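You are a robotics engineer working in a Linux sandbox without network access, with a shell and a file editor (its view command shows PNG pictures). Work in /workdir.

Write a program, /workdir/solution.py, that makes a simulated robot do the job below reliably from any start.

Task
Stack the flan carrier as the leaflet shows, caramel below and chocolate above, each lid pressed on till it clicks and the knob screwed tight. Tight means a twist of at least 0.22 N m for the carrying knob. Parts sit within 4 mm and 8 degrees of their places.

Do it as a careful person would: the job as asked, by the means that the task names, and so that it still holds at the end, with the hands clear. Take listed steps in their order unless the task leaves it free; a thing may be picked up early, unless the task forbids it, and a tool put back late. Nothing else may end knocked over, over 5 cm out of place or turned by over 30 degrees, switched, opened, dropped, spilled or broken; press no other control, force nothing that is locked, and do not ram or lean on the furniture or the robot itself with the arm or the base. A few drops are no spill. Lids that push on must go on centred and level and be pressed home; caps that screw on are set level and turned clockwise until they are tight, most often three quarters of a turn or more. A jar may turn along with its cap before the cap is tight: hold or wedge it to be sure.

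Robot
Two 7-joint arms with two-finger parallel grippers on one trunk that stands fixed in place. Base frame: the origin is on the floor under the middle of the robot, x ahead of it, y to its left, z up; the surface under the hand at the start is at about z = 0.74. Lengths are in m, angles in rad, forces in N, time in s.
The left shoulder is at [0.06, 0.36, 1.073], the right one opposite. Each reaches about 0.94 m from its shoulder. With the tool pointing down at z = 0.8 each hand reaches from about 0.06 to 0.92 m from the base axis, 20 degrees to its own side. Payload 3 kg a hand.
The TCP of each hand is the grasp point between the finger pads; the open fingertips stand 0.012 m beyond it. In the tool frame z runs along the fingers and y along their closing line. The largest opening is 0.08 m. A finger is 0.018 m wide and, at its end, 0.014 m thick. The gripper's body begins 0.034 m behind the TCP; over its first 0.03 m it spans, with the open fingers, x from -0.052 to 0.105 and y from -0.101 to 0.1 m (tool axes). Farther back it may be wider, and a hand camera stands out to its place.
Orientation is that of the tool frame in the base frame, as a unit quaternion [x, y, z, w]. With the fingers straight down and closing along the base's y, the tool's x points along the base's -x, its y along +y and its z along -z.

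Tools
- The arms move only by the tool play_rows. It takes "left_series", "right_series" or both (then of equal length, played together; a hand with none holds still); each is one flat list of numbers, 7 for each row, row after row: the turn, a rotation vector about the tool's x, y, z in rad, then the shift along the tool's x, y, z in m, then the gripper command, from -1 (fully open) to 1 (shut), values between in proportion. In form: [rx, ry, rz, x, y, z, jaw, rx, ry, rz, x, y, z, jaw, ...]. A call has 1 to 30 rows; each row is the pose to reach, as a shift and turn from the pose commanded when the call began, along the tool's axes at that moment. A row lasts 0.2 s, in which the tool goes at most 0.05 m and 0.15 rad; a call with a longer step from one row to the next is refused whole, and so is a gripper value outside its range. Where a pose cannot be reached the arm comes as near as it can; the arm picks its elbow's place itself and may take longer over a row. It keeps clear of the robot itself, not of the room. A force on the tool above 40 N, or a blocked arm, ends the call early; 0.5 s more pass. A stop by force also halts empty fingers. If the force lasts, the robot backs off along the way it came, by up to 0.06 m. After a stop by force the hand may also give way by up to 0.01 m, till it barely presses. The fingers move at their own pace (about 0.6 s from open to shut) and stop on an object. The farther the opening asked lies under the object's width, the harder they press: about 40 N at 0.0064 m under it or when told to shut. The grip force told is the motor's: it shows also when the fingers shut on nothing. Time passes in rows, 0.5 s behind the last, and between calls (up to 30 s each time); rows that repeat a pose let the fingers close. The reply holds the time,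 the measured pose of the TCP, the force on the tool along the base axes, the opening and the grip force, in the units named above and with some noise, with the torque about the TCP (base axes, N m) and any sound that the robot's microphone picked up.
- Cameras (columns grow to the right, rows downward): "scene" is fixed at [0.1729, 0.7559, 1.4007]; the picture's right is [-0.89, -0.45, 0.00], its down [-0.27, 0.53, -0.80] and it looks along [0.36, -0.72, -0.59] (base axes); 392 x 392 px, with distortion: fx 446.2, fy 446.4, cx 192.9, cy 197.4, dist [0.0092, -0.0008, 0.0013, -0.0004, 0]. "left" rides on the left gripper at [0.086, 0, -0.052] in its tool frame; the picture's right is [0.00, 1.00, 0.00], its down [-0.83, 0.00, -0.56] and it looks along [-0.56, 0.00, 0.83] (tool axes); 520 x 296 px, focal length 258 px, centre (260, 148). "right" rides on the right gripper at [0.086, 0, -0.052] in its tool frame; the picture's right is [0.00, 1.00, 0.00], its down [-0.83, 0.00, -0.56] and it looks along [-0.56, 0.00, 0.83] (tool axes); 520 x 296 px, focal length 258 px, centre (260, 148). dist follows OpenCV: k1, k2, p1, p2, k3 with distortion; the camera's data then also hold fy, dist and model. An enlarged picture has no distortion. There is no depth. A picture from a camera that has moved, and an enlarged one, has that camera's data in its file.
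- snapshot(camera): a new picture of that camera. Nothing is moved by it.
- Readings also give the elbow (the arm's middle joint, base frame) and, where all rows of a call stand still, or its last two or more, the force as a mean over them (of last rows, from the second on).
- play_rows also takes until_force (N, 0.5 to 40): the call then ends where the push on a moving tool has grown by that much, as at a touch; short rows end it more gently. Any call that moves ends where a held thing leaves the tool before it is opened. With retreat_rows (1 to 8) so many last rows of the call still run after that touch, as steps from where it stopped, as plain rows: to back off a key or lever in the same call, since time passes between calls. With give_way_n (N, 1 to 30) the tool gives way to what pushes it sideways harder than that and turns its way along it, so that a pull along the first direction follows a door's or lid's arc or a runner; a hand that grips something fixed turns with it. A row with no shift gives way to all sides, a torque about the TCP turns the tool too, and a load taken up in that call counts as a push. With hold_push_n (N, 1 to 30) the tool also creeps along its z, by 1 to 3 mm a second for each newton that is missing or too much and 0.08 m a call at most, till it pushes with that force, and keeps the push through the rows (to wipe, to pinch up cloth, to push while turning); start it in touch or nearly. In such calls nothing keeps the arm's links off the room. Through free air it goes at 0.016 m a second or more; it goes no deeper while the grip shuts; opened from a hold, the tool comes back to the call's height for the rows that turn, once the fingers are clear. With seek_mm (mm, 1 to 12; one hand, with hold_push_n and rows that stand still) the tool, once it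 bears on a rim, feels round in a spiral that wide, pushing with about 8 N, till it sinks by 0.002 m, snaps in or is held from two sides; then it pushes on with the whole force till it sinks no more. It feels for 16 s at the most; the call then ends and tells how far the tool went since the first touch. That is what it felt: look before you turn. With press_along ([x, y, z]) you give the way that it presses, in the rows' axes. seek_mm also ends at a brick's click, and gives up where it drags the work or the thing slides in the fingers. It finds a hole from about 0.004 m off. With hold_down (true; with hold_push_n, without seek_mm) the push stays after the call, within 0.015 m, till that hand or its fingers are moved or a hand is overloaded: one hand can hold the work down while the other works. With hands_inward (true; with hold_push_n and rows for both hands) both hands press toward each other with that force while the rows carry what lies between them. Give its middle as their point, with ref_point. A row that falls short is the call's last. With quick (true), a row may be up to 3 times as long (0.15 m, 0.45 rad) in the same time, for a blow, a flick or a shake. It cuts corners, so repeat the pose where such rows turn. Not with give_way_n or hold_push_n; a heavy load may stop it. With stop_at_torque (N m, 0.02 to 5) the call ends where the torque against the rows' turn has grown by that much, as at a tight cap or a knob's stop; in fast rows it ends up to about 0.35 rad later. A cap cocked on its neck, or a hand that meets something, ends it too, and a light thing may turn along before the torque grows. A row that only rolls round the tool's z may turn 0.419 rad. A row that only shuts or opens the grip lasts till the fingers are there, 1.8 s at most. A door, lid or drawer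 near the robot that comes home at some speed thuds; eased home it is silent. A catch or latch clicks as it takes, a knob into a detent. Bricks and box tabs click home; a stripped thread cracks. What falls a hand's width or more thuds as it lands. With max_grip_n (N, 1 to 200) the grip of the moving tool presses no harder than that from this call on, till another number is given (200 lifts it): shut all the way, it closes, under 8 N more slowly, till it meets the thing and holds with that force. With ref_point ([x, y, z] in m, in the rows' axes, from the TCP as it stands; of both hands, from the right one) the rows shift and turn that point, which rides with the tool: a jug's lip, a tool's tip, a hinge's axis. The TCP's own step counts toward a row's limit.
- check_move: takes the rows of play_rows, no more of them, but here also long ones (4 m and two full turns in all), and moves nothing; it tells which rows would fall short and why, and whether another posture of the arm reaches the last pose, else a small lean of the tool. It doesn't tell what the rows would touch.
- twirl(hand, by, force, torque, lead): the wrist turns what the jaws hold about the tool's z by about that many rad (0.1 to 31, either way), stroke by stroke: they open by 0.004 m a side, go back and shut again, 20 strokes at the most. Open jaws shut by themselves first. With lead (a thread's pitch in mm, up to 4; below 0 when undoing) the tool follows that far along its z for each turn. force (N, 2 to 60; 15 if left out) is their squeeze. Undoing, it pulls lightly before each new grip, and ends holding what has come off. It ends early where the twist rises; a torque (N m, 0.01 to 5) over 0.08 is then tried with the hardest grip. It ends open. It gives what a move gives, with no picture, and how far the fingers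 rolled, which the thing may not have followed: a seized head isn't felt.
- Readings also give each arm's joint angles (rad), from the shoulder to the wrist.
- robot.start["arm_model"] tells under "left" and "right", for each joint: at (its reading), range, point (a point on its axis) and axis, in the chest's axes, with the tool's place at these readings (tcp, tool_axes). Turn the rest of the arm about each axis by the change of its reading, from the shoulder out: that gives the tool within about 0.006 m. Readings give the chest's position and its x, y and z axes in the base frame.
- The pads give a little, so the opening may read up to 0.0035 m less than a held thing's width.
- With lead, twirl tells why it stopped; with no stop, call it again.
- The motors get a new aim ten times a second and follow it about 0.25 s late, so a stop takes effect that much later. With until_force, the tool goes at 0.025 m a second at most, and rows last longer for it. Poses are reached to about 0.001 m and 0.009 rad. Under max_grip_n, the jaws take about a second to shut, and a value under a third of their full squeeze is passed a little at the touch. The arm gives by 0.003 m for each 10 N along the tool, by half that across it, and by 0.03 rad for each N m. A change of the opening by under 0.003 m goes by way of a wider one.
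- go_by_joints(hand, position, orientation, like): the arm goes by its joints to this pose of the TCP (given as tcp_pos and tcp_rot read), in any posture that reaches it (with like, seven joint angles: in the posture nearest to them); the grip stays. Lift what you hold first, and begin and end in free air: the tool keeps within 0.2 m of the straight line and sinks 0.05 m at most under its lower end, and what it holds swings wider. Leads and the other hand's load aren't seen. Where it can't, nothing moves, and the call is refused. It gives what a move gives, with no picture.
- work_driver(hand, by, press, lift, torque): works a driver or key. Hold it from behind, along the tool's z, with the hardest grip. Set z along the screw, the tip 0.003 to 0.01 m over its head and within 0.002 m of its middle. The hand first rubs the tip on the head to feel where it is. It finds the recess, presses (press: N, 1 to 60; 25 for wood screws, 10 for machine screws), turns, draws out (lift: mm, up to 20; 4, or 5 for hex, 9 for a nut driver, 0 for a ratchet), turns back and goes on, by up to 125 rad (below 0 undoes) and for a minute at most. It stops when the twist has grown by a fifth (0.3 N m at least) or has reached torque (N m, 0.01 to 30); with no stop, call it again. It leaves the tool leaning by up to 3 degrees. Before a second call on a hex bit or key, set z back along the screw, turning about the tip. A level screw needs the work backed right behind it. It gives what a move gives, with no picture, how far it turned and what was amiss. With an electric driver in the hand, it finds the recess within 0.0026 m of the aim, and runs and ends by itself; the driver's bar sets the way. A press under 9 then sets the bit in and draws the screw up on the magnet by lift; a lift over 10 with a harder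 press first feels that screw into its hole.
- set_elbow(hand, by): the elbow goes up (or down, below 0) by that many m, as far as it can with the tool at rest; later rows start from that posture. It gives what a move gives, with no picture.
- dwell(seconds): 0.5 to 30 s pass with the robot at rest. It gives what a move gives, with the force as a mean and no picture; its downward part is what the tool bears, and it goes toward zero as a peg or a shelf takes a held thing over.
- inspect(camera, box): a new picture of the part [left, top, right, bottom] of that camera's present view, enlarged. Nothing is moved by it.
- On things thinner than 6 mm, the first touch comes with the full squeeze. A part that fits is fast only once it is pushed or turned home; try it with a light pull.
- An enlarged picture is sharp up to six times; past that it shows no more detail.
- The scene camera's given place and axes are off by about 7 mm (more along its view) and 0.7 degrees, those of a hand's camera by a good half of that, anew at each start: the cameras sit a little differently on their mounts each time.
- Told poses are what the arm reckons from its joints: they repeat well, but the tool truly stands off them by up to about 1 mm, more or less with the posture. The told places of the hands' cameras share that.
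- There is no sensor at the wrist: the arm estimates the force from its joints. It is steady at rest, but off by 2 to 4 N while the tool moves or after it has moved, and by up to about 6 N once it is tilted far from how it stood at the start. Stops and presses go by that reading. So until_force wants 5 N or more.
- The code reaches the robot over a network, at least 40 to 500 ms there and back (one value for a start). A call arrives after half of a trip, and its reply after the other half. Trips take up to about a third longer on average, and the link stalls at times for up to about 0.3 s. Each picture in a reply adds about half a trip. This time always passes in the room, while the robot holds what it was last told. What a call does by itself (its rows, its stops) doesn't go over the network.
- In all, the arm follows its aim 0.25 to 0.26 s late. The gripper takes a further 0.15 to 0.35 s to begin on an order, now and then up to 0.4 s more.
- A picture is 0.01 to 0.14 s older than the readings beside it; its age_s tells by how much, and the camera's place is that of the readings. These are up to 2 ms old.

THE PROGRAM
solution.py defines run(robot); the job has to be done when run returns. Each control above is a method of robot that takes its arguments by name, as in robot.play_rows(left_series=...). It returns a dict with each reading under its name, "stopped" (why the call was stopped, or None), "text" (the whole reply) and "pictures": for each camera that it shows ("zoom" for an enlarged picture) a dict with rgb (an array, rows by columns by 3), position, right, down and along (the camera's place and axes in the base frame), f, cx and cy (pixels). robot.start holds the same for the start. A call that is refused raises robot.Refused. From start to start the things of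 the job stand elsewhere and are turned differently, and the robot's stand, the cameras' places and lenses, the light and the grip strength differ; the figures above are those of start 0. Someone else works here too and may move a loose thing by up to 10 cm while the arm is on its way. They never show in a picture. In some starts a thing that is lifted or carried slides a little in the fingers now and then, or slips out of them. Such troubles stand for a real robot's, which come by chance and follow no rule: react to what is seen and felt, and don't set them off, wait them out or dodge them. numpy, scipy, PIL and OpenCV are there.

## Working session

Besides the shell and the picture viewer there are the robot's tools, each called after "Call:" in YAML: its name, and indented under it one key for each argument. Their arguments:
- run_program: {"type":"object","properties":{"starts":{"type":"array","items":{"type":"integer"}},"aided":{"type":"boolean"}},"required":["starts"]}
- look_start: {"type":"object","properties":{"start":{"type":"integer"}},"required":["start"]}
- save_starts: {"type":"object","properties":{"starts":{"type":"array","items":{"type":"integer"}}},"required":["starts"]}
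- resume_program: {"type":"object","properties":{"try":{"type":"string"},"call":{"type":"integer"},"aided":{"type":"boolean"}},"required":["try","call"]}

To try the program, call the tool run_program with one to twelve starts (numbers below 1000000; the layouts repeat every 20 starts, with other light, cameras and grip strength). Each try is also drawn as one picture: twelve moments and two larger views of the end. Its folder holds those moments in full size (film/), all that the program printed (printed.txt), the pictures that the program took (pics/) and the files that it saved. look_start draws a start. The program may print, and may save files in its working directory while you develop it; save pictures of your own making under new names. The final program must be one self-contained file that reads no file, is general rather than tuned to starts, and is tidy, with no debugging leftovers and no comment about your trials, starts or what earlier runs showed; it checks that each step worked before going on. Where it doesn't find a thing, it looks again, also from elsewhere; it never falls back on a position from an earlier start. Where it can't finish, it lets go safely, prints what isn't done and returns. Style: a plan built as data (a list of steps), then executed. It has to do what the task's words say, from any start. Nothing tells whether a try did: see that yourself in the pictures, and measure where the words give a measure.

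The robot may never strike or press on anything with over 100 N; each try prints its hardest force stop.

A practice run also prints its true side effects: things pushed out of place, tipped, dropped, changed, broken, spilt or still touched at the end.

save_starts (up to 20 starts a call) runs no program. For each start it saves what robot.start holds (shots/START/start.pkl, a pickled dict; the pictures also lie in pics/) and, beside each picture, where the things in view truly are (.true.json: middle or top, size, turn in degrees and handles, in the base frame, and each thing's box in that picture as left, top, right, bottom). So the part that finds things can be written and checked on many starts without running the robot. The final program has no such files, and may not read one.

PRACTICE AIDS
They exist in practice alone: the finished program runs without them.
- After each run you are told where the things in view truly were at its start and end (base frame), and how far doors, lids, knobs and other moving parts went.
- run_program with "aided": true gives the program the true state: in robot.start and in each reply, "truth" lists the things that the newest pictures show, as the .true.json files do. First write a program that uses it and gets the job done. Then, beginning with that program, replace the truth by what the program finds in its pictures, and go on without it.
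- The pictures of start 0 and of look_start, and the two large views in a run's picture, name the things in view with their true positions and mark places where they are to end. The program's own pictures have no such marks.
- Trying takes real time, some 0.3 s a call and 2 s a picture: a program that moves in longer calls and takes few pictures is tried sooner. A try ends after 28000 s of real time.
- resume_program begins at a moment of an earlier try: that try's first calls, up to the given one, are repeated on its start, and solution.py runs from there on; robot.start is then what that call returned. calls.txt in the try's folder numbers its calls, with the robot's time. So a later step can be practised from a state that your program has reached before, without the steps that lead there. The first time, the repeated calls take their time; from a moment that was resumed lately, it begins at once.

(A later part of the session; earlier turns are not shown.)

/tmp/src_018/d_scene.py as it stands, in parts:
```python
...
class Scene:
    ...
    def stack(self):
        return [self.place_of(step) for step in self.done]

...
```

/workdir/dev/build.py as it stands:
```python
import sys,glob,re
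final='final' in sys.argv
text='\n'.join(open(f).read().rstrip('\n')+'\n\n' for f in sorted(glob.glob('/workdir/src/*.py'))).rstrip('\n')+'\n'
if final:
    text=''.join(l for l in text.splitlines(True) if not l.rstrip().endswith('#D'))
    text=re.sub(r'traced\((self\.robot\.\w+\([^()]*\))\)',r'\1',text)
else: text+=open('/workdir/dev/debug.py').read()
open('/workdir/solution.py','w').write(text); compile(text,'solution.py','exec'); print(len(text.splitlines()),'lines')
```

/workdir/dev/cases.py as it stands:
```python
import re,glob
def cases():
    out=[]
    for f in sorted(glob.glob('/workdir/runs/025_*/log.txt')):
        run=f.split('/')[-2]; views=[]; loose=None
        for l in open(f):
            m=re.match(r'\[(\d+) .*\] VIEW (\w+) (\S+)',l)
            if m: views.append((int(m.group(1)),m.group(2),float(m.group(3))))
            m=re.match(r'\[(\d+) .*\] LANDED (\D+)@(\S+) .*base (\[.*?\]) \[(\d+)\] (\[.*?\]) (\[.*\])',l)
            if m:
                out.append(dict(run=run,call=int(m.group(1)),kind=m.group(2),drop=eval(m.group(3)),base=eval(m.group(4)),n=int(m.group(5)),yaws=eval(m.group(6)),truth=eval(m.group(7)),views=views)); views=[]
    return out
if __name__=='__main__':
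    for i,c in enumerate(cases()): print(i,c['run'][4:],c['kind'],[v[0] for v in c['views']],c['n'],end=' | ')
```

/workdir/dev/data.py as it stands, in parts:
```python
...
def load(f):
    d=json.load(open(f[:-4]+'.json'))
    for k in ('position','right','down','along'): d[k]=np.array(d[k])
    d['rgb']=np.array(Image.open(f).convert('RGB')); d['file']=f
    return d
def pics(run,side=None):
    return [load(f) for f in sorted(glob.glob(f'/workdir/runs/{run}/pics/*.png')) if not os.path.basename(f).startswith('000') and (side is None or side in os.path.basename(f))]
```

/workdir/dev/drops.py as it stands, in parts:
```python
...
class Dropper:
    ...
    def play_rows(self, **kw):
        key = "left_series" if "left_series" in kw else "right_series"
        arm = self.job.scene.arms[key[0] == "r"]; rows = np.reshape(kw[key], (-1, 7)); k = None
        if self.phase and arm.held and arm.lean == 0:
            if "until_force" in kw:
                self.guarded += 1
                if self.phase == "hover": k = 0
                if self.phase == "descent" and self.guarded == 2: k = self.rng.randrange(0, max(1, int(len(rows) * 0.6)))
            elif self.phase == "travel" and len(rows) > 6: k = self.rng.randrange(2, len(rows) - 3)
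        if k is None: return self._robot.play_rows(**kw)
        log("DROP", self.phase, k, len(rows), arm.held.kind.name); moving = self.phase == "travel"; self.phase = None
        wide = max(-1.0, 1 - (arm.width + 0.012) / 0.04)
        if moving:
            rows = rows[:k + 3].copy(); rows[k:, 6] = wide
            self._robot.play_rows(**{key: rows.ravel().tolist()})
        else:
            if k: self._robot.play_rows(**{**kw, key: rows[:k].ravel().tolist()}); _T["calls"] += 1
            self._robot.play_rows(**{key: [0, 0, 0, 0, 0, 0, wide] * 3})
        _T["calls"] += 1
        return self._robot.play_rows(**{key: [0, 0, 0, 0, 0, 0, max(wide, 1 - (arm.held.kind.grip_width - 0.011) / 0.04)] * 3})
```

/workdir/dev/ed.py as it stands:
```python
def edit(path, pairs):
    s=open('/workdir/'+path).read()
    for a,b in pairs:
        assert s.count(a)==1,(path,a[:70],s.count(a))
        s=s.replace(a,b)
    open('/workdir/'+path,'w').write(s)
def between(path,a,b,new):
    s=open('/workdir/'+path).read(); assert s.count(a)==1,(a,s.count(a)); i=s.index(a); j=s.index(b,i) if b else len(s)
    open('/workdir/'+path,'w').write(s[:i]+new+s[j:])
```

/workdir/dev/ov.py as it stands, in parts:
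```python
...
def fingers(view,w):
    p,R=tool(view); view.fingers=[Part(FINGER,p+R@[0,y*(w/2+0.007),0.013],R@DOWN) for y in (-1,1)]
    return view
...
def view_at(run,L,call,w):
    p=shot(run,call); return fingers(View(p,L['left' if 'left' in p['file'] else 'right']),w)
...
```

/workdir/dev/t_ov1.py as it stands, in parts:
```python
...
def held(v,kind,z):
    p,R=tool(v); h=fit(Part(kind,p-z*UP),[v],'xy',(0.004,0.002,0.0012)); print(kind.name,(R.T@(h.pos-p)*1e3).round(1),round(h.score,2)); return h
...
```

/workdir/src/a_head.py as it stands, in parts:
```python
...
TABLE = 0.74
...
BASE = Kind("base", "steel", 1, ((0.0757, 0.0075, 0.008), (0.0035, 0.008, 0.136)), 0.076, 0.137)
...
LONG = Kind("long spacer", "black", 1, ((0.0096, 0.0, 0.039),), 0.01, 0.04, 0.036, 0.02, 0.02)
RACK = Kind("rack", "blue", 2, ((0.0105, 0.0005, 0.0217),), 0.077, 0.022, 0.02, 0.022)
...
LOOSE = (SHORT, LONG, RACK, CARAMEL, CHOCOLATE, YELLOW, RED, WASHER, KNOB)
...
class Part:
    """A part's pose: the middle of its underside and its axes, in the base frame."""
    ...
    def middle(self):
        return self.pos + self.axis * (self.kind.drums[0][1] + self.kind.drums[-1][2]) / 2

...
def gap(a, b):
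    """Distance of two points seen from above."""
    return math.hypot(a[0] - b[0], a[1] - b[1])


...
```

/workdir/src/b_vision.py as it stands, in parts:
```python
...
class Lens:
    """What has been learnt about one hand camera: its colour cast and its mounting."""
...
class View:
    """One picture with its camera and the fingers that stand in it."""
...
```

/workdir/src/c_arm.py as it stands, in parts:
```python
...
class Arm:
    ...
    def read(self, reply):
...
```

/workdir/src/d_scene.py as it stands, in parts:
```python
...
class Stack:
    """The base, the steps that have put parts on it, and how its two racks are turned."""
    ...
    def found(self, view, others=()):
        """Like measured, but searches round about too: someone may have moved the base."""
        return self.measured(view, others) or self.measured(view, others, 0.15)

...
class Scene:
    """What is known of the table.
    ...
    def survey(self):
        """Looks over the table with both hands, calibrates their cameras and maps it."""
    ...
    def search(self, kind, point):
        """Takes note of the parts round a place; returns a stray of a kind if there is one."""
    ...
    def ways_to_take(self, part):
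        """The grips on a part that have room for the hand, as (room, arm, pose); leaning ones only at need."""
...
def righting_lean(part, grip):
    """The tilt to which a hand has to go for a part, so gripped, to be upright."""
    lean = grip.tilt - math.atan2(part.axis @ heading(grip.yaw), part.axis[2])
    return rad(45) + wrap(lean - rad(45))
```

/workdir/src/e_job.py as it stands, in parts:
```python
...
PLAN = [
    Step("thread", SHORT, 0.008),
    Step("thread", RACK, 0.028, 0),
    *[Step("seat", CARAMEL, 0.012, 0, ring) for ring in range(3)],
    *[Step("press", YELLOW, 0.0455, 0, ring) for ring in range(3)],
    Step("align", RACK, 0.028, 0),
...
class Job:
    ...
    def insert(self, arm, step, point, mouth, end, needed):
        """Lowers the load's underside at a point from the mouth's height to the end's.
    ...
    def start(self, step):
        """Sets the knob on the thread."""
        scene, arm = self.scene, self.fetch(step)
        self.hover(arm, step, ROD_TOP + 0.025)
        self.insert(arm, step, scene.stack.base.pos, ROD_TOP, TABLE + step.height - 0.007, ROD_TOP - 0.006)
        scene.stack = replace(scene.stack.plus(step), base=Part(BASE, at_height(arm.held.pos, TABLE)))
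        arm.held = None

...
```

```bash
cd /workdir; cat dev/ov.py; ls dev exp; cat dev/t_stray.py; ls runs | tail -30; ls runs/027_start0 | head -30
```

```text
import sys; sys.path.insert(0,'/workdir/dev')
from data import *
import glob as _g
for f in sorted(_g.glob('/workdir/src/[a-d]*.py')): exec(open(f).read())
def log(*a): pass
def pic(run,n):
    return load(_g.glob(f'/workdir/runs/{run}/pics/{n:03d}_*.png')[0])
def draw(view,parts,others=(),k=2):
    im=cv2.resize((view.rgb*170).clip(0,255).astype(np.uint8),None,fx=k,fy=k,interpolation=cv2.INTER_CUBIC)
    for p in parts:
        _,px,n=outline(p,view,[*parts,*others])
        if not len(px): continue
        off,good=find_edges(view,p.kind.colour,px,n,max(0.0012*view.scale(p.middle),2))
        for q,o,g in zip(px,off,good):
            ok=g and abs(o)<2*max(0.0003*view.scale(p.middle),0.5)
            cv2.circle(im,tuple(np.int32((q+0.5)*k*16-8)),12,(0,255,0) if ok else (255,0,255),-1,cv2.LINE_AA,4)
    return im[::-1,::-1]
def save(ims,cols,f='/tmp/m.png'):
    while len(ims)%cols: ims.append(np.zeros_like(ims[0]))
    Image.fromarray(np.vstack([np.hstack(ims[i:i+cols]) for i in range(0,len(ims),cols)])).save(f)
def tool(view):
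    "TCP pose from the camera's told place"
    C=np.array([[0,1,0],[-0.8278,0,-0.561],[-0.561,0,0.8278]])
    R=view.told_axes.T@C
    return view.told_eye-R@[0.086,0,-0.052],R
def fingers(view,w):
    p,R=tool(view); view.fingers=[Part(FINGER,p+R@[0,y*(w/2+0.007),0.013],R@DOWN) for y in (-1,1)]
    return view
def shot(run,call):
    calls=[int(l.split()[0]) for l in open(f'/workdir/runs/{run}/calls.txt') if 'snapshot' in l]
    files=sorted(f for f in _g.glob(f'/workdir/runs/{run}/pics/*.png') if not f.split('/')[-1].startswith('000'))
    files.sort(key=lambda f:int(f.split('/')[-1].split('_')[0]))
    return load(files[max(i for i,c in enumerate(calls) if c<=call)])
def lenses_of(run):
    import re
    m=eval(re.search(r'lens (\[.*\]) facing',open(f'/workdir/runs/{run}/log.txt').read()).group(1)); L={}
    for side,(s,t) in zip(('left','right'),m):
        L[side]=Lens(); L[side].balance(pics(run,side)[:11 if side=='left' else 7]); L[side].shift=np.array(s)/1e3; L[side].twist=np.radians(t)
    return L
def view_at(run,L,call,w):
    p=shot(run,call); return fingers(View(p,L['left' if 'left' in p['file'] else 'right']),w)
exec(open('/workdir/src/e_job.py').read().split('class Job')[0])
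def stack_with(n,pos,yaws):
    return Stack(Part(BASE,np.array([*pos,0.74])),tuple(math.pi+rad(y) for y in yaws),tuple([s for s in PLAN if s.action not in('align','tighten')][:n]))
dev:
build.py
cases.py
data.py
debug.py
drops.py
ed.py
lib0.py
lib1.py
mont.py
ov.py
resc.py
show.py
show2.py
t_cloud.py
t_col.py
t_detect.py
t_joint.py
t_ld.py
t_ov1.py
t_ov2.py
t_ov3.py
t_ov4.py
t_st.py
t_stereo.py
t_stray.py
truth.py
turns.py

exp:
common.py
e1.py
e2.py
e3.py
e4.py
e5.py
e6.py
import sys,time,re; sys.path.insert(0,'/workdir/dev')
exec(open('/workdir/dev/ov.py').read())
from cases import cases
K={k.name:k for k in LOOSE}
C=cases(); LL={}
STEPS=[s for s in PLAN if s.action in('thread','seat','press')]
def setup(c):
    run=c['run']
    if run not in LL: LL[run]=lenses_of(run)
    views=[view_at(run,LL[run],call,w) for call,side,w in c['views']]
    sc=Scene.__new__(Scene); sc.loose=[]; sc.phantoms=[]; sc.cloud=np.load(f'/workdir/runs/{run}/cloud.npy'); sc.centre=np.array(c['base'])
    steps=[]
    for l in open(f'/workdir/runs/{run}/log.txt'):
        if int(l[1:].split()[0])>c['views'][0][0]: break
        if '] loose ' in l:
            sc.loose=[Part(K[n.strip()],np.array([float(x),float(y),TABLE]),score=float(s)) for n,x,y,s in re.findall(r'([a-z ]+)@([-\d.]+),([-\d.]+):([\d.]+)',l.split('] loose ')[1])]
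        m=re.search(r'\] held \D+@([-\d.]+),([-\d.]+)',l)
        if m: sc.loose=[p for p in sc.loose if gap(p.pos,[float(v) for v in m.groups()])>0.02]
        m=re.search(r'== (\w+) (\D+) (\w+)$',l.strip())
        if m:
            key=[s for s in STEPS if (s.action,s.kind.name,str(s.ring))==m.groups()]
            if key:
                st=key[0] if key[0].kind is not RACK else key[int(any(s.kind is LONG for s in steps))]
                if st not in steps: steps.append(st)
        if 'SKIPPED' in l and steps: steps.pop()
    sc.stack=Stack(Part(BASE,np.array(c['base'])),tuple(c['yaws']),tuple(steps[:c['n']]))
    for v in views:
        st=sc.stack.found(v)
        if st: sc.stack=st; break
    return sc,views
def sil(view,part,im):
    px=np.stack(np.meshgrid(np.arange(view.width),np.arange(view.height)),-1)
    m=hits(part,view.eye,view.rays(px.reshape(-1,2)),whole=True).reshape(px.shape[:2]).astype(np.uint8)
    im[(cv2.dilate(m,np.ones((3,3)))-m)>0]=(0,255,0)
if __name__=='__main__':
  for i in map(int,sys.argv[1:]):
    c=C[i]; kind=K[c['kind']]; t0=time.time()
    sc,views=setup(c); point=np.array(c['drop'])
    known=[*sc.stack.parts,*(p for p in sc.loose if p.score>0.8)]
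    worths=[evidence(v,kind.colour,known) for v in views]
    tree=cKDTree(sc.cloud); out=[]
    for p in [p for p in suspects(kind,point,views,worths) if tree.query(p)[0]>0.015 and sum(v.inside(v.project(p),10) for v in views)>1][:1 if kind is RACK else 3]:
        r=pose_at(kind,p,views,worths)
        if r.score<0.6: out.append(f'({r.score:.2f})'); continue
        txt=f'{(r.pos+r.axis*kind.height/2).round(3)} t{math.degrees(r.tilt):.0f} s{r.score:.2f}'
        if not r.toppled:
            r=fit(r,views,'xyzabc' if kind is RACK else 'xyzab',others=known); txt=f'{(r.pos+r.axis*kind.height/2).round(3)} t{math.degrees(r.tilt):.0f} low{underside(r)*1e3:.0f} e{r.score:.2f} '+txt[txt.index(' t'):]
        out.append(txt)
    print(i,kind.name,[(t[1],t[2]) for t in c['truth'] if kind.name.split()[-1] in t[0]][-2:],f'{time.time()-t0:.0f}s','\n      ',' | '.join(out),flush=True)
024_start36
024_start38
025_start40
025_start41
025_start42
025_start44
025_start46
025_start47
025_start48
025_start54
025_start56
025_start57
025_start58
025_start59
026_start14
026_start32
026_start35
026_start38
027_start0
027_start1
027_start10
027_start11
027_start2
027_start3
027_start4
027_start5
027_start6
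027_start7
027_start8
027_start9
calls.txt
cloud.npy
film
film.png
log.txt
pics
printed.txt
solution.py
```

```bash
cd /workdir; cat dev/data.py; cat dev/resc.py; python dev/resc.py 027_start0 027_start11 027_start4 027_start7 027_start10 027_start3 | cut -c1-230 | head -150
```

```text
import json,glob,os,numpy as np
from PIL import Image
def load(f):
    d=json.load(open(f[:-4]+'.json'))
    for k in ('position','right','down','along'): d[k]=np.array(d[k])
    d['rgb']=np.array(Image.open(f).convert('RGB')); d['file']=f
    return d
def pics(run,side=None):
    return [load(f) for f in sorted(glob.glob(f'/workdir/runs/{run}/pics/*.png')) if not os.path.basename(f).startswith('000') and (side is None or side in os.path.basename(f))]
import sys,re
for run in sys.argv[1:]:
    print('---',run); n=0
    for l in open(f'/workdir/runs/{run}/log.txt'):
        l=l.rstrip()
        if re.search(r'\] (DROP|search|rescue|TROUBLE|down )',l) and 'slipped out' not in l:
            l=re.sub(r'^\[(\d+) \d+ \d+\]',r'\1',l)
            l=re.sub(r'search (\d) \[[^\]]*\] (\[\[.*\]\]|\[\])',r'search \1',l)
            if l.endswith('None None') and n: n+=1; continue
            if n>1: print(f'    (+{n-1} empty searches)')
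            n=int(l.endswith('None None'))
            print('  ',re.sub(r'(\.\d\d\d)\d',r'\1',l)[:150])
--- 027_start0
   71 DROP travel 8 15 rack
   95 search 4 rack@0.561,0.152,0.752 s0.93 y-12.8 T(0.7,-2.7,12.8)y16.0tilt13 13
   95 rescue left [0.560, 0.157, 0.779] [-187.0, 0.0, -5.0] 0.010
   99 rescue grip [0.559, 0.157, 0.779] 0.021
   105 down rack@0.468,0.325 s100.00 y-12.8
   294 DROP travel 4 15 chocolate cup
   308 search 4 None None
    (+6 empty searches)
   404 search 4 chocolate cup@0.367,0.110,0.766 s0.73 78
   404 rescue right [0.338, 0.109, 0.772] [3.0, -28.0, 50.0] 0.007
   408 rescue grip [0.338, 0.109, 0.772] 0.0
   410 TROUBLE the fallen chocolate cup could not be gripped
   423 search 4 None None
    (+4 empty searches)
   477 search 4 chocolate cup@0.367,0.111,0.766 s0.69 78
   477 rescue right [0.338, 0.11, 0.772] [2.0, -28.0, 50.0] 0.000
   481 rescue grip [0.339, 0.109, 0.773] 0.0
   483 TROUBLE the fallen chocolate cup could not be gripped
   500 search 4 None None
    (+8 empty searches)
   642 search 4 chocolate cup@0.364,0.122,0.774 s0.65 76
   642 rescue left [0.335, 0.118, 0.781] [8.0, -20.0, 56.0] 0.006
   645 rescue grip [0.335, 0.119, 0.782] 0.0
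   647 TROUBLE the fallen chocolate cup could not be gripped
   667 search 4 None None
    (+4 empty searches)
   741 search 4 chocolate cup@0.363,0.127,0.774 s0.61 76
   752 search 4 None None
    (+2 empty searches)
   772 TROUBLE no chocolate cup was found that a hand can get at
   790 search 4 None None
    (+4 empty searches)
   866 search 4 chocolate cup@0.367,0.111,0.766 s0.72 77
   866 rescue right [0.338, 0.109, 0.773] [4.0, -28.0, 49.0] 0.013
   872 rescue grip [0.338, 0.109, 0.773] 0.0
   874 TROUBLE the fallen chocolate cup could not be gripped
   891 search 4 None None
    (+4 empty searches)
   963 search 4 chocolate cup@0.365,0.112,0.770 s0.63 77
   963 rescue right [0.336, 0.110, 0.777] [4.0, -28.0, 49.0] 0.006
   969 rescue grip [0.336, 0.110, 0.777] 0.0
   971 TROUBLE the fallen chocolate cup could not be gripped
--- 027_start11
   110 TROUBLE the short spacer would not go on
   184 search 4 short spacer@0.625,0.154,0.749 s1.00 T(-2.0,-1.1,1.0)tilt180 1
   184 rescue left [0.624, 0.154, 0.770] [-20.0, 20.0, 20.0] 0.008
   187 rescue grip [0.624, 0.154, 0.771] 0.018
   193 down short spacer@0.641,0.250 s100.00
   303 DROP travel 4 20 yellow lid
   319 search 4 None None
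   385 DROP hover 0 5 long spacer
   415 DROP travel 10 16 chocolate cup
   437 search 4 None None
   471 down chocolate cup@0.671,0.259 s100.00
   502 search 4 None None
    (+2 empty searches)
   539 search 4 chocolate cup@0.368,0.128,0.766 s0.69 78
   539 rescue right [0.338, 0.128, 0.772] [1.0, -28.0, 50.0] 0.016
   543 rescue grip [0.339, 0.128, 0.773] 0.0
   545 TROUBLE the fallen chocolate cup could not be gripped
   557 search 4 None None
    (+2 empty searches)
   592 search 4 chocolate cup@0.368,0.131,0.774 s0.69 81
   592 rescue right [0.338, 0.131, 0.779] [-1.0, -28.0, 53.0] 0.022
   598 rescue grip [0.338, 0.131, 0.779] 0.0
   600 TROUBLE the fallen chocolate cup could not be gripped
   612 search 4 None None
    (+2 empty searches)
   649 search 4 chocolate cup@0.368,0.128,0.766 s0.69 80
   649 rescue right [0.338, 0.127, 0.771] [2.0, -28.0, 52.0] 0.015
   655 rescue grip [0.338, 0.127, 0.773] 0.0
   657 TROUBLE the fallen chocolate cup could not be gripped
   669 search 4 None None
    (+2 empty searches)
   702 search 4 chocolate cup@0.367,0.129,0.774 s0.72 81
   702 rescue right [0.338, 0.130, 0.779] [-0.0, -28.0, 53.0] 0.022
   708 rescue grip [0.338, 0.13, 0.779] 0.0
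   710 TROUBLE the fallen chocolate cup could not be gripped
   722 search 4 None None
    (+2 empty searches)
   759 search 4 chocolate cup@0.368,0.133,0.774 s0.67 80
   759 rescue right [0.338, 0.132, 0.779] [1.0, -28.0, 52.0] 0.023
   765 rescue grip [0.338, 0.131, 0.779] 0.0
   767 TROUBLE the fallen chocolate cup could not be gripped
   779 search 4 None None
    (+2 empty searches)
   814 search 4 chocolate cup@0.367,0.133,0.774 s0.73 81
   814 rescue right [0.337, 0.133, 0.779] [1.0, -28.0, 53.0] 0.022
   820 rescue grip [0.338, 0.133, 0.779] 0.0
   822 TROUBLE the fallen chocolate cup could not be gripped
--- 027_start4
   51 DROP travel 5 15 short spacer
   65 search 4 short spacer@0.504,-0.050,0.749 s0.97 T(-2.1,10.4,13.6)tilt90 89
   65 rescue right [0.506, -0.060, 0.756] [101.0, -20.0, 69.0] -0.008
   71 rescue grip [0.507, -0.060, 0.793] 0.0
   73 TROUBLE the fallen short spacer could not be gripped
   96 search 4 short spacer@0.453,0.481,0.749 s0.88 82
   96 rescue left [0.463, 0.478, 0.756] [-16.0, 28.0, -54.0] 0.018
   100 rescue grip [0.463, 0.479, 0.756] 0.024
   106 down short spacer@0.432,0.135 s100.00
   128 search 4 short spacer@0.444,0.137,0.749 s0.87 88
   128 rescue left [0.436, 0.131, 0.753] [34.0, 0.0, 88.0] 0.011
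   132 rescue grip [0.436, 0.131, 0.753] 0.024
   139 down short spacer@0.459,-0.002 s100.00
   161 search 4 short spacer@0.452,-0.007,0.749 s0.84 60
   161 rescue left [0.456, 0.000, 0.754] [-115.0, 0.0, 60.0] 0.008
   165 rescue grip [0.456, -0.000, 0.755] 0.024
   171 down short spacer@0.457,-0.004 s100.00
   231 TROUBLE the short spacer would not go on
   282 TROUBLE the short spacer would not go on
   337 TROUBLE the short spacer would not go on
   386 TROUBLE the short spacer would not go on
   393 down short spacer@0.599,-0.022 s100.00
--- 027_start7
   55 DROP hover 0 6 short spacer
   82 search 4 short spacer@0.698,0.124,0.749 s0.86 T(-4.4,-8.7,13.6)tilt90 89
   108 search 4 short spacer@0.356,0.570,0.749 s0.86 90
   108 rescue left [0.364, 0.575, 0.756] [-147.0, -20.0, 70.0] 0.015
   115 rescue grip [0.364, 0.575, 0.755] 0.024
   121 down short spacer@0.442,0.059 s100.00
   152 search 4 short spacer@0.449,0.053,0.749 s0.85 90
   152 rescue left [0.459, 0.056, 0.755] [-165.0, -10.0, 80.0] 0.008
   157 rescue grip [0.459, 0.056, 0.755] 0.024
   163 down short spacer@0.441,0.061 s100.00
   191 down short spacer@0.431,0.169 s100.00
   191 TROUBLE the short spacer slid in the fingers
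   213 search 4 short spacer@0.430,0.060,0.749 s0.84 86
   213 rescue right [0.424, 0.052, 0.755] [54.0, -10.0, 76.0] 0.006
   220 rescue grip [0.424, 0.052, 0.755] 0.023
   227 down short spacer@0.428,0.051 s100.00
   246 search 4 short spacer@0.420,0.043,0.749 s0.85 84
   246 rescue left [0.424, 0.052, 0.755] [-113.0, -10.0, 74.0] 0.011
   250 rescue grip [0.424, 0.053, 0.754] 0.023
   258 down short spacer@0.439,0.024 s100.00
   287 search 4 short spacer@0.425,0.016,0.751 s0.84 77
   287 rescue left [0.433, 0.020, 0.756] [-151.0, -20.0, 57.0] 0.010
   292 rescue grip [0.433, 0.021, 0.756] 0.024
   298 down short spacer@0.427,0.051 s100.00
   332 search 4 short spacer@0.446,0.052,0.749 s0.85 90
   332 rescue left [0.455, 0.057, 0.755] [29.0, 10.0, -80.0] 0.018
   336 rescue grip [0.454, 0.057, 0.755] 0.024
   342 down short spacer@0.449,0.057 s100.00
   361 search 4 short spacer@0.437,0.055,0.747 s0.86 57
   361 rescue left [0.445, 0.056, 0.755] [-173.0, -10.0, 47.0] 0.016
   368 rescue grip [0.445, 0.057, 0.754] 0.024
   374 down short spacer@0.440,0.057 s100.00
   374 TROUBLE no short spacer could be gripped
   396 search 4 short spacer@0.429,0.057,0.749 s0.85 90
   396 rescue right [0.437, 0.063, 0.753] [218.0, 0.0, 90.0] 0.005
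```

```bash
cd /workdir; ls shots; cat > dev/t_search.py <<'EOF'
import sys,time,re,pickle,os; sys.path.insert(0,'/workdir/dev')
exec(open('/workdir/dev/ov.py').read())
K={k.name:k for k in LOOSE}
STEPS=[s for s in PLAN if s.action in('thread','seat','press')]
def trace(*a): pass
def report(*a): pass
def fmt(x):
    if isinstance(x,Part): return f"{x.kind.name}@{x.middle.round(3).tolist()} t{math.degrees(x.tilt):.0f} s{x.score:.2f}"
    return str(np.round(x,3).tolist()) if isinstance(x,np.ndarray) else str(x)
def log(*a): print('    ',*map(fmt,a),flush=True)
class Fake:
    def __init__(s,n): s.start=pickle.load(open(f'/workdir/shots/{n%20}/start.pkl','rb'))
def surveyed(run):
    sc=Scene(Fake(int(run.split('start')[1])))
    sc.travel=lambda *a:None
    for arm in sc.arms:
        it=iter(pics(run,arm.side))
        def snap(arm=arm,it=it):
            p=next(it); L=Lens(); L.white=np.ones(3); v=fingers(View(p,L),0.08)
            return p,arm.lens,v.fingers
        arm.snapshot=snap; arm.go=lambda *a:None
    sc.survey(); return sc
def at(sc,run,call,base=None):
    "brings the scene to the state before a call"
    steps=[]
    for l in open(f'/workdir/runs/{run}/log.txt'):
        if int(l[1:].split()[0])>call: break
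        m=re.search(r'\] held \D+@([-\d.]+),([-\d.]+)',l)
        if m: sc.loose=[p for p in sc.loose if gap(p.pos,[float(v) for v in m.groups()])>0.02]
        m=re.search(r'== (\w+) (\D+) (\w+)$',l.strip())
        if m:
            key=[s for s in STEPS if (s.action,s.kind.name,str(s.ring))==m.groups()]
            if key:
                st=key[0] if key[0].kind is not RACK else key[int(any(s.kind is LONG for s in steps))]
                if st not in steps: steps.append(st)
        m=re.search(r'\] (?:tier .*)?base base@([-\d.]+),([-\d.]+)|tier .* base@([-\d.]+),([-\d.]+)',l)
        if m: base=[float(v) for v in m.groups() if v]
    sc.stack=Stack(Part(BASE,np.array([*base,TABLE])),sc.stack.yaws,tuple(steps[:-1]))
def snaps(run,a,b):
    return [int(l.split()[0]) for l in open(f'/workdir/runs/{run}/calls.txt') if 'snapshot' in l and a<=int(l.split()[0])<=b]
def replay(sc,run,kind,point,calls,w=0.08):
    L={a.side:a.lens for a in sc.arms}
    views=[view_at(run,L,c,w) for c in calls]
    for v in views:
        st=sc.stack.found(v)
        if st: sc.stack=st; break
    sc.find_stack=lambda arm:None; sc.orbit=lambda p:iter(views)
    t=time.time(); r=sc.search(kind,np.array([*point,TABLE])); print(f'  -> {fmt(r)} {time.time()-t:.0f}s')
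    if r:
        ways=sc.ways_to_take(r); print('  ways',len(ways),sorted([(round(x[0],3),x[1].side,round(math.degrees(x[2].yaw)),round(math.degrees(x[2].tilt)),round(math.degrees(righting_lean(r,x[2])))) for x in ways],reverse=True)[:4])
    return r,views
if __name__=='__main__':
    run,kind,x,y,a,b=sys.argv[1:7]
    sc=surveyed(run); at(sc,run,int(a)); calls=snaps(run,int(a),int(b)); print(run,calls)
    replay(sc,run,K[kind],(float(x),float(y)),calls[-4:])
EOF
for r in 0:294:309 11:415:438 4:51:97 7:55:109 10:420:444; do IFS=: read s a b <<<$r; echo "--- $s"; awk -v a=$a -v b=$b '{n=substr($1,2)+0; if(n>=a&&n<=b) print}' runs/027_start$s/log.txt | grep -E "DROP|SLIP|search|ASTRAY" | cut -c1-260; awk -v a=$a -v b=$b '$1>=a&&$1<=b+4&&/snapshot/{printf "%s ",$1}' runs/027_start$s/calls.txt; echo; done
```

```text
0
1
10
11
12
13
14
15
16
17
18
19
2
3
4
5
6
7
8
9
--- 0
[294 605 1028] DROP travel 4 15 chocolate cup
[296 609 1033] SLIP left chocolate cup@0.6595,0.1745,0.9335 s0.84 [0.6605, 0.1735, 0.9705] None
[297 611 1035] ASTRAY chocolate cup@0.6595,0.1745,0.9335 s0.84 [('flan carrier base', [0.589, 0.08, 0.808], 0), ('short spacer', [0.589, 0.081, 0.758], 0), ('cup rack', [0.595, 0.069, 0.779], 0), ('caramel flan cup', [0.615, 0.122, 0.772], 0), ('caramel flan c
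[308 632 1078] search 4 [0.6595, 0.1745, 0.9335] [[0.7315, 0.1265, 0.758], [0.7515, 0.1505, 0.85]] None None
294 299 301 303 305 308 310 312 
--- 11
[415 793 1206] DROP travel 10 16 chocolate cup
[417 798 1214] SLIP left chocolate cup@0.6054,0.1749,0.9326 s1.00 [0.6054, 0.1753, 0.9697] None
[418 800 1216] ASTRAY chocolate cup@0.6054,0.1749,0.9326 s1.00 [('flan carrier base', [0.59, 0.131, 0.808], 0), ('short spacer', [0.59, 0.131, 0.758], 180), ('cup rack', [0.578, 0.129, 0.779], 0), ('caramel flan cup', [0.608, 0.176, 0.772], 0), ('caramel flan 
[437 837 1277] search 4 [0.6054, 0.1749, 0.9326] [[0.6134, 0.0109, 0.75]] None None
415 420 422 424 426 428 430 432 434 437 439 441 
--- 4
[51 108 238] DROP travel 5 15 short spacer
[53 112 243] SLIP left short spacer@0.5543,0.0064,0.9214 s1.00 [0.5548, 0.0051, 0.9393] None
[54 114 244] ASTRAY short spacer@0.5543,0.0064,0.9214 s1.00 [('short spacer', [0.441, -0.016, 0.75], 0), ('caramel flan cup', [0.543, 0.025, 0.76], 0), ('long spacer', [0.55, -0.056, 0.76], 0), ('chocolate flan cup', [0.542, 0.147, 0.76], 0), ('flan lid', [0.5
[65 135 271] search 4 [0.5543, 0.0064, 0.9214] [[0.5063, -0.0616, 0.75], [0.3663, 0.0224, 0.89], [0.6463, 0.1784, 0.75]] short spacer@0.5049,-0.0506,0.7496 s0.97 T(-2.1,10.4,13.6)tilt90 89
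[96 206 339] search 4 [0.4634, 0.4783, 0.74] [[0.4634, 0.4783, 0.75], [0.6034, 0.4863, 0.746], [0.2914, 0.4303, 0.834]] short spacer@0.4539,0.4814,0.7495 s0.88 82
51 56 58 60 62 65 76 79 85 87 91 96 
--- 7
[55 117 241] DROP hover 0 6 short spacer
[57 120 245] SLIP right short spacer@0.5400,0.1190,0.9024 s1.00 T(-3.0,-1.0,0.4) [0.5419, 0.1182, 0.9205] None
[58 122 246] ASTRAY short spacer@0.5400,0.1190,0.9024 s1.00 T(-3.0,-1.0,0.4) [('flan carrier base', [0.54, 0.121, 0.808], 0), ('short spacer', [0.543, 0.12, 0.912], 0), ('thick washer', [0.392, 0.098, 0.744], 0)]
[82 173 302] search 4 [0.54, 0.119, 0.9024] [[0.7, 0.135, 0.754], [0.356, 0.155, 0.858], [0.348, 0.063, 0.882]] short spacer@0.6986,0.1243,0.7496 s0.86 T(-4.4,-8.7,13.6)tilt90 89
[108 232 375] search 4 [0.3636, 0.5763, 0.74] [[0.3636, 0.5763, 0.75], [0.1836, 0.4163, 0.754], [0.2076, 0.4603, 0.774]] short spacer@0.3565,0.5704,0.7496 s0.86 90
55 60 62 64 66 68 70 73 75 77 79 82 85 90 93 101 103 105 108 
--- 10
[429 1017 1631] DROP travel 9 16 red lid
[431 1022 1639] SLIP left red lid@0.6120,0.1406,0.9171 s0.98 [0.6115, 0.1399, 0.94] None
[432 1023 1641] ASTRAY red lid@0.6120,0.1406,0.9171 s0.98 [('flan carrier base', [0.64, 0.13, 0.808], 0), ('short spacer', [0.64, 0.131, 0.758], 0), ('cup rack', [0.628, 0.13, 0.779], 0), ('caramel flan cup', [0.662, 0.089, 0.772], 0), ('caramel flan cup', [0.
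[443 1045 1683] search 4 [0.612, 0.1406, 0.9171] [[0.568, 0.0646, 0.762], [0.596, 0.0406, 0.754], [0.804, 0.0246, 0.83]] red lid@0.5848,0.0571,0.7558 s0.97 T(-1.2,1.1,15.8)tilt180 3
421 423 425 429 434 436 438 440 443 
```

```bash
cd /workdir; (python dev/t_search.py 027_start0 "chocolate cup" 0.6595 0.1745 297 308; python dev/t_search.py 027_start4 "short spacer" 0.4634 0.4783 80 96;  python dev/t_search.py 027_start10 "red lid" 0.612 0.1406 433 443) > /tmp/a.txt 2>&1 &
(python dev/t_search.py 027_start11 "chocolate cup" 0.6054 0.1749 418 437; python dev/t_search.py 027_start7 "short spacer" 0.3636 0.5763 95 108; python dev/t_search.py 027_start4 "short spacer" 0.5543 0.0064 54 65) > /tmp/b.txt 2>&1; wait; cut -c1-220 /tmp/a.txt /tmp/b.txt
```

```text
027_start0 [299, 301, 303, 305, 308]
     tier 1 rack@[0.59, 0.08, 0.841] t0 s0.92 rack@[0.59, 0.08, 0.841] t0 s0.00 base@[0.591, 0.079, 0.812] t0 s0.48 base@[0.59, 0.08, 0.812] t0 s0.00
        suspect [0.732, 0.127, 0.758] chocolate cup@[0.722, 0.13, 0.787] t49 s0.33 49
        suspect [0.808, 0.127, 0.794] chocolate cup@[0.814, 0.115, 0.788] t38 s0.28 38
        suspect [0.852, 0.087, 0.874] chocolate cup@[0.867, 0.078, 0.867] t44 s0.30 44
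        suspect [0.796, -0.018, 0.794] chocolate cup@[0.796, -0.029, 0.787] t45 s0.18 45
        new short spacer@[0.881, 0.102, 0.75] t0 s0.40
        new short spacer@[1.034, -0.015, 0.75] t0 s0.44
        new short spacer@[1.046, 0.019, 0.75] t0 s0.42
        new short spacer@[1.119, 0.212, 0.75] t0 s0.41
        new short spacer@[1.123, 0.042, 0.75] t0 s0.41
        new short spacer@[1.119, -0.068, 0.75] t0 s0.51
     search 4 [0.66, 0.174, 0.74] chocolate cup@[0.759, 0.155, 0.767] t90 s1.00 90
  -> chocolate cup@[0.759, 0.155, 0.767] t90 s1.00 31s
  ways 24 [(np.float64(0.002), 'left', -10, 0, -90), (np.float64(0.002), 'left', -10, -10, -100), (np.float64(0.001), 'left', 20, 0, -90), (np.float64(0.001), 'left', 5, 0, -90)]
027_start4 [85, 87, 91, 96]
     base base@[0.703, 0.035, 0.812] t0 s0.89 base@[0.702, 0.032, 0.812] t0 s0.00
        suspect [0.463, 0.478, 0.75] short spacer@[0.463, 0.479, 0.75] t86 s0.89 86
        foreign short spacer@[0.463, 0.479, 0.75] t86 s0.89
        suspect [0.603, 0.486, 0.746] short spacer@[0.604, 0.479, 0.75] t90 s0.45 90
        suspect [0.615, 0.414, 0.89] short spacer@[0.609, 0.419, 0.897] t45 s0.29 45
        suspect [0.579, 0.606, 0.89] short spacer@[0.576, 0.6, 0.897] t17 s0.36 17
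        new short spacer@[0.552, -0.097, 0.75] t0 s0.66
        new long spacer@[0.47, 0.487, 0.76] t0 s0.45
     search 4 [0.463, 0.478, 0.74] None None
  -> None 12s
027_start10 [434, 436, 438, 440, 443]
     tier 1 rack@[0.638, 0.131, 0.841] t0 s0.80 rack@[0.639, 0.131, 0.841] t0 s0.00 base@[0.64, 0.131, 0.812] t0 s0.46 base@[0.639, 0.131, 0.812] t0 s0.00
        suspect [0.568, 0.065, 0.762] red lid@[0.584, 0.057, 0.754] t176 s0.85 176
        new washer@[1.06, -0.263, 0.744] t0 s0.65
        new yellow lid@[0.451, -0.408, 0.752] t0 s0.46
     search 4 [0.612, 0.141, 0.74] red lid@[0.584, 0.057, 0.754] t176 s1.00 176
  -> red lid@[0.584, 0.057, 0.754] t176 s1.00 13s
  ways 21 [(np.float64(-0.004), 'right', 54, -28, 154), (np.float64(-0.004), 'left', 54, -28, 154), (np.float64(-0.006), 'right', 84, -28, 152), (np.float64(-0.006), 'right', 24, -28, 155)]
027_start11 [420, 422, 424, 426, 428, 430, 432, 434, 437]
     tier 1 rack@[0.589, 0.131, 0.841] t0 s0.94 rack@[0.588, 0.131, 0.841] t0 s0.00 base@[0.59, 0.13, 0.812] t0 s0.54 base@[0.588, 0.131, 0.812] t0 s0.00
        suspect [0.797, 0.223, 0.798] chocolate cup@[0.809, 0.214, 0.793] t17 s0.34 17
        suspect [0.797, 0.055, 0.786] chocolate cup@[0.805, 0.056, 0.788] t31 s0.18 31
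        suspect [0.613, 0.011, 0.75] chocolate cup@[0.607, 0.018, 0.78] t0 s0.07 0
        new washer@[1.07, -0.102, 0.744] t0 s0.57
        new washer@[0.993, -0.159, 0.744] t0 s0.64
        new long spacer@[0.067, 0.221, 0.76] t0 s0.57
        new short spacer@[1.123, 0.213, 0.75] t0 s0.41
     search 4 [0.605, 0.175, 0.74] chocolate cup@[0.528, 0.255, 0.74] t180 s1.00 180
  -> chocolate cup@[0.528, 0.255, 0.74] t180 s1.00 27s
  ways 94 [(np.float64(0.034), 'left', -59, -10, 170), (np.float64(0.034), 'left', -89, -10, 170), (np.float64(0.032), 'left', -59, 0, 180), (np.float64(0.027), 'right', -29, -10, 170)]
027_start7 [101, 103, 105, 108]
     base base@[0.539, 0.12, 0.812] t0 s0.00 base@[0.539, 0.12, 0.812] t0 s0.00
     base base@[0.647, 0.218, 0.812] t0 s0.30 base@[0.539, 0.12, 0.812] t0 s0.00
     base base@[0.539, 0.12, 0.812] t0 s0.00 base@[0.539, 0.12, 0.812] t0 s0.00
     base base@[0.53, 0.111, 0.812] t0 s0.39 base@[0.539, 0.12, 0.812] t0 s0.00
     base base@[0.539, 0.12, 0.812] t0 s0.00 base@[0.539, 0.12, 0.812] t0 s0.00
     base base@[0.65, -0.001, 0.812] t0 s0.29 base@[0.539, 0.12, 0.812] t0 s0.00
     base base@[0.539, 0.12, 0.812] t0 s0.00 base@[0.539, 0.12, 0.812] t0 s0.00
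     base base@[0.539, 0.12, 0.812] t0 s0.00 base@[0.539, 0.12, 0.812] t0 s0.00
        suspect [0.364, 0.576, 0.75] short spacer@[0.365, 0.576, 0.75] t89 s0.86 89
        foreign short spacer@[0.365, 0.576, 0.75] t89 s0.86
        suspect [0.184, 0.416, 0.754] short spacer@[0.186, 0.418, 0.757] t72 s0.49 72
        suspect [0.208, 0.46, 0.774] short spacer@[0.207, 0.461, 0.781] t12 s0.44 12
        suspect [0.504, 0.564, 0.758] short spacer@[0.504, 0.567, 0.757] t75 s0.46 75
        new long spacer@[0.355, 0.583, 0.76] t0 s0.40
        new short spacer@[0.705, 0.134, 0.75] t0 s0.58
     search 4 [0.364, 0.576, 0.74] None None
  -> None 16s
027_start4 [56, 58, 60, 62, 65]
     base base@[0.703, 0.032, 0.812] t0 s0.79 base@[0.703, 0.032, 0.812] t0 s0.00
        suspect [0.506, -0.062, 0.75] short spacer@[0.507, -0.06, 0.75] t89 s0.97 89
        new short spacer@[1.161, 0.056, 0.75] t0 s0.42
        new short spacer@[0.896, -0.056, 0.75] t0 s0.51
     search 4 [0.554, 0.006, 0.74] short spacer@[0.507, -0.06, 0.75] t89 s1.00 89
  -> short spacer@[0.507, -0.06, 0.75] t89 s1.00 6s
  ways 140 [(np.float64(0.015), 'right', 221, 20, -68), (np.float64(0.015), 'right', 221, 10, -78), (np.float64(0.015), 'right', 191, 20, 20), (np.float64(0.015), 'right', 41, -10, 78)]
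```

```bash
cd /workdir; python - <<'EOF'
import sys; sys.path.insert(0,'dev')
from ed import *
edit('dev/drops.py',[("""[0, 0, 0, 0, 0, 0, max(wide, 1 - (arm.held.kind.grip_width - 0.011) / 0.04)] * 3})""","""[0, 0, 0, 0, 0, 0, 1.0] * 3})""")])
EOF
python dev/build.py; rm -rf /tmp/src_028; cp -r src /tmp/src_028
```

```text
1966 lines
```

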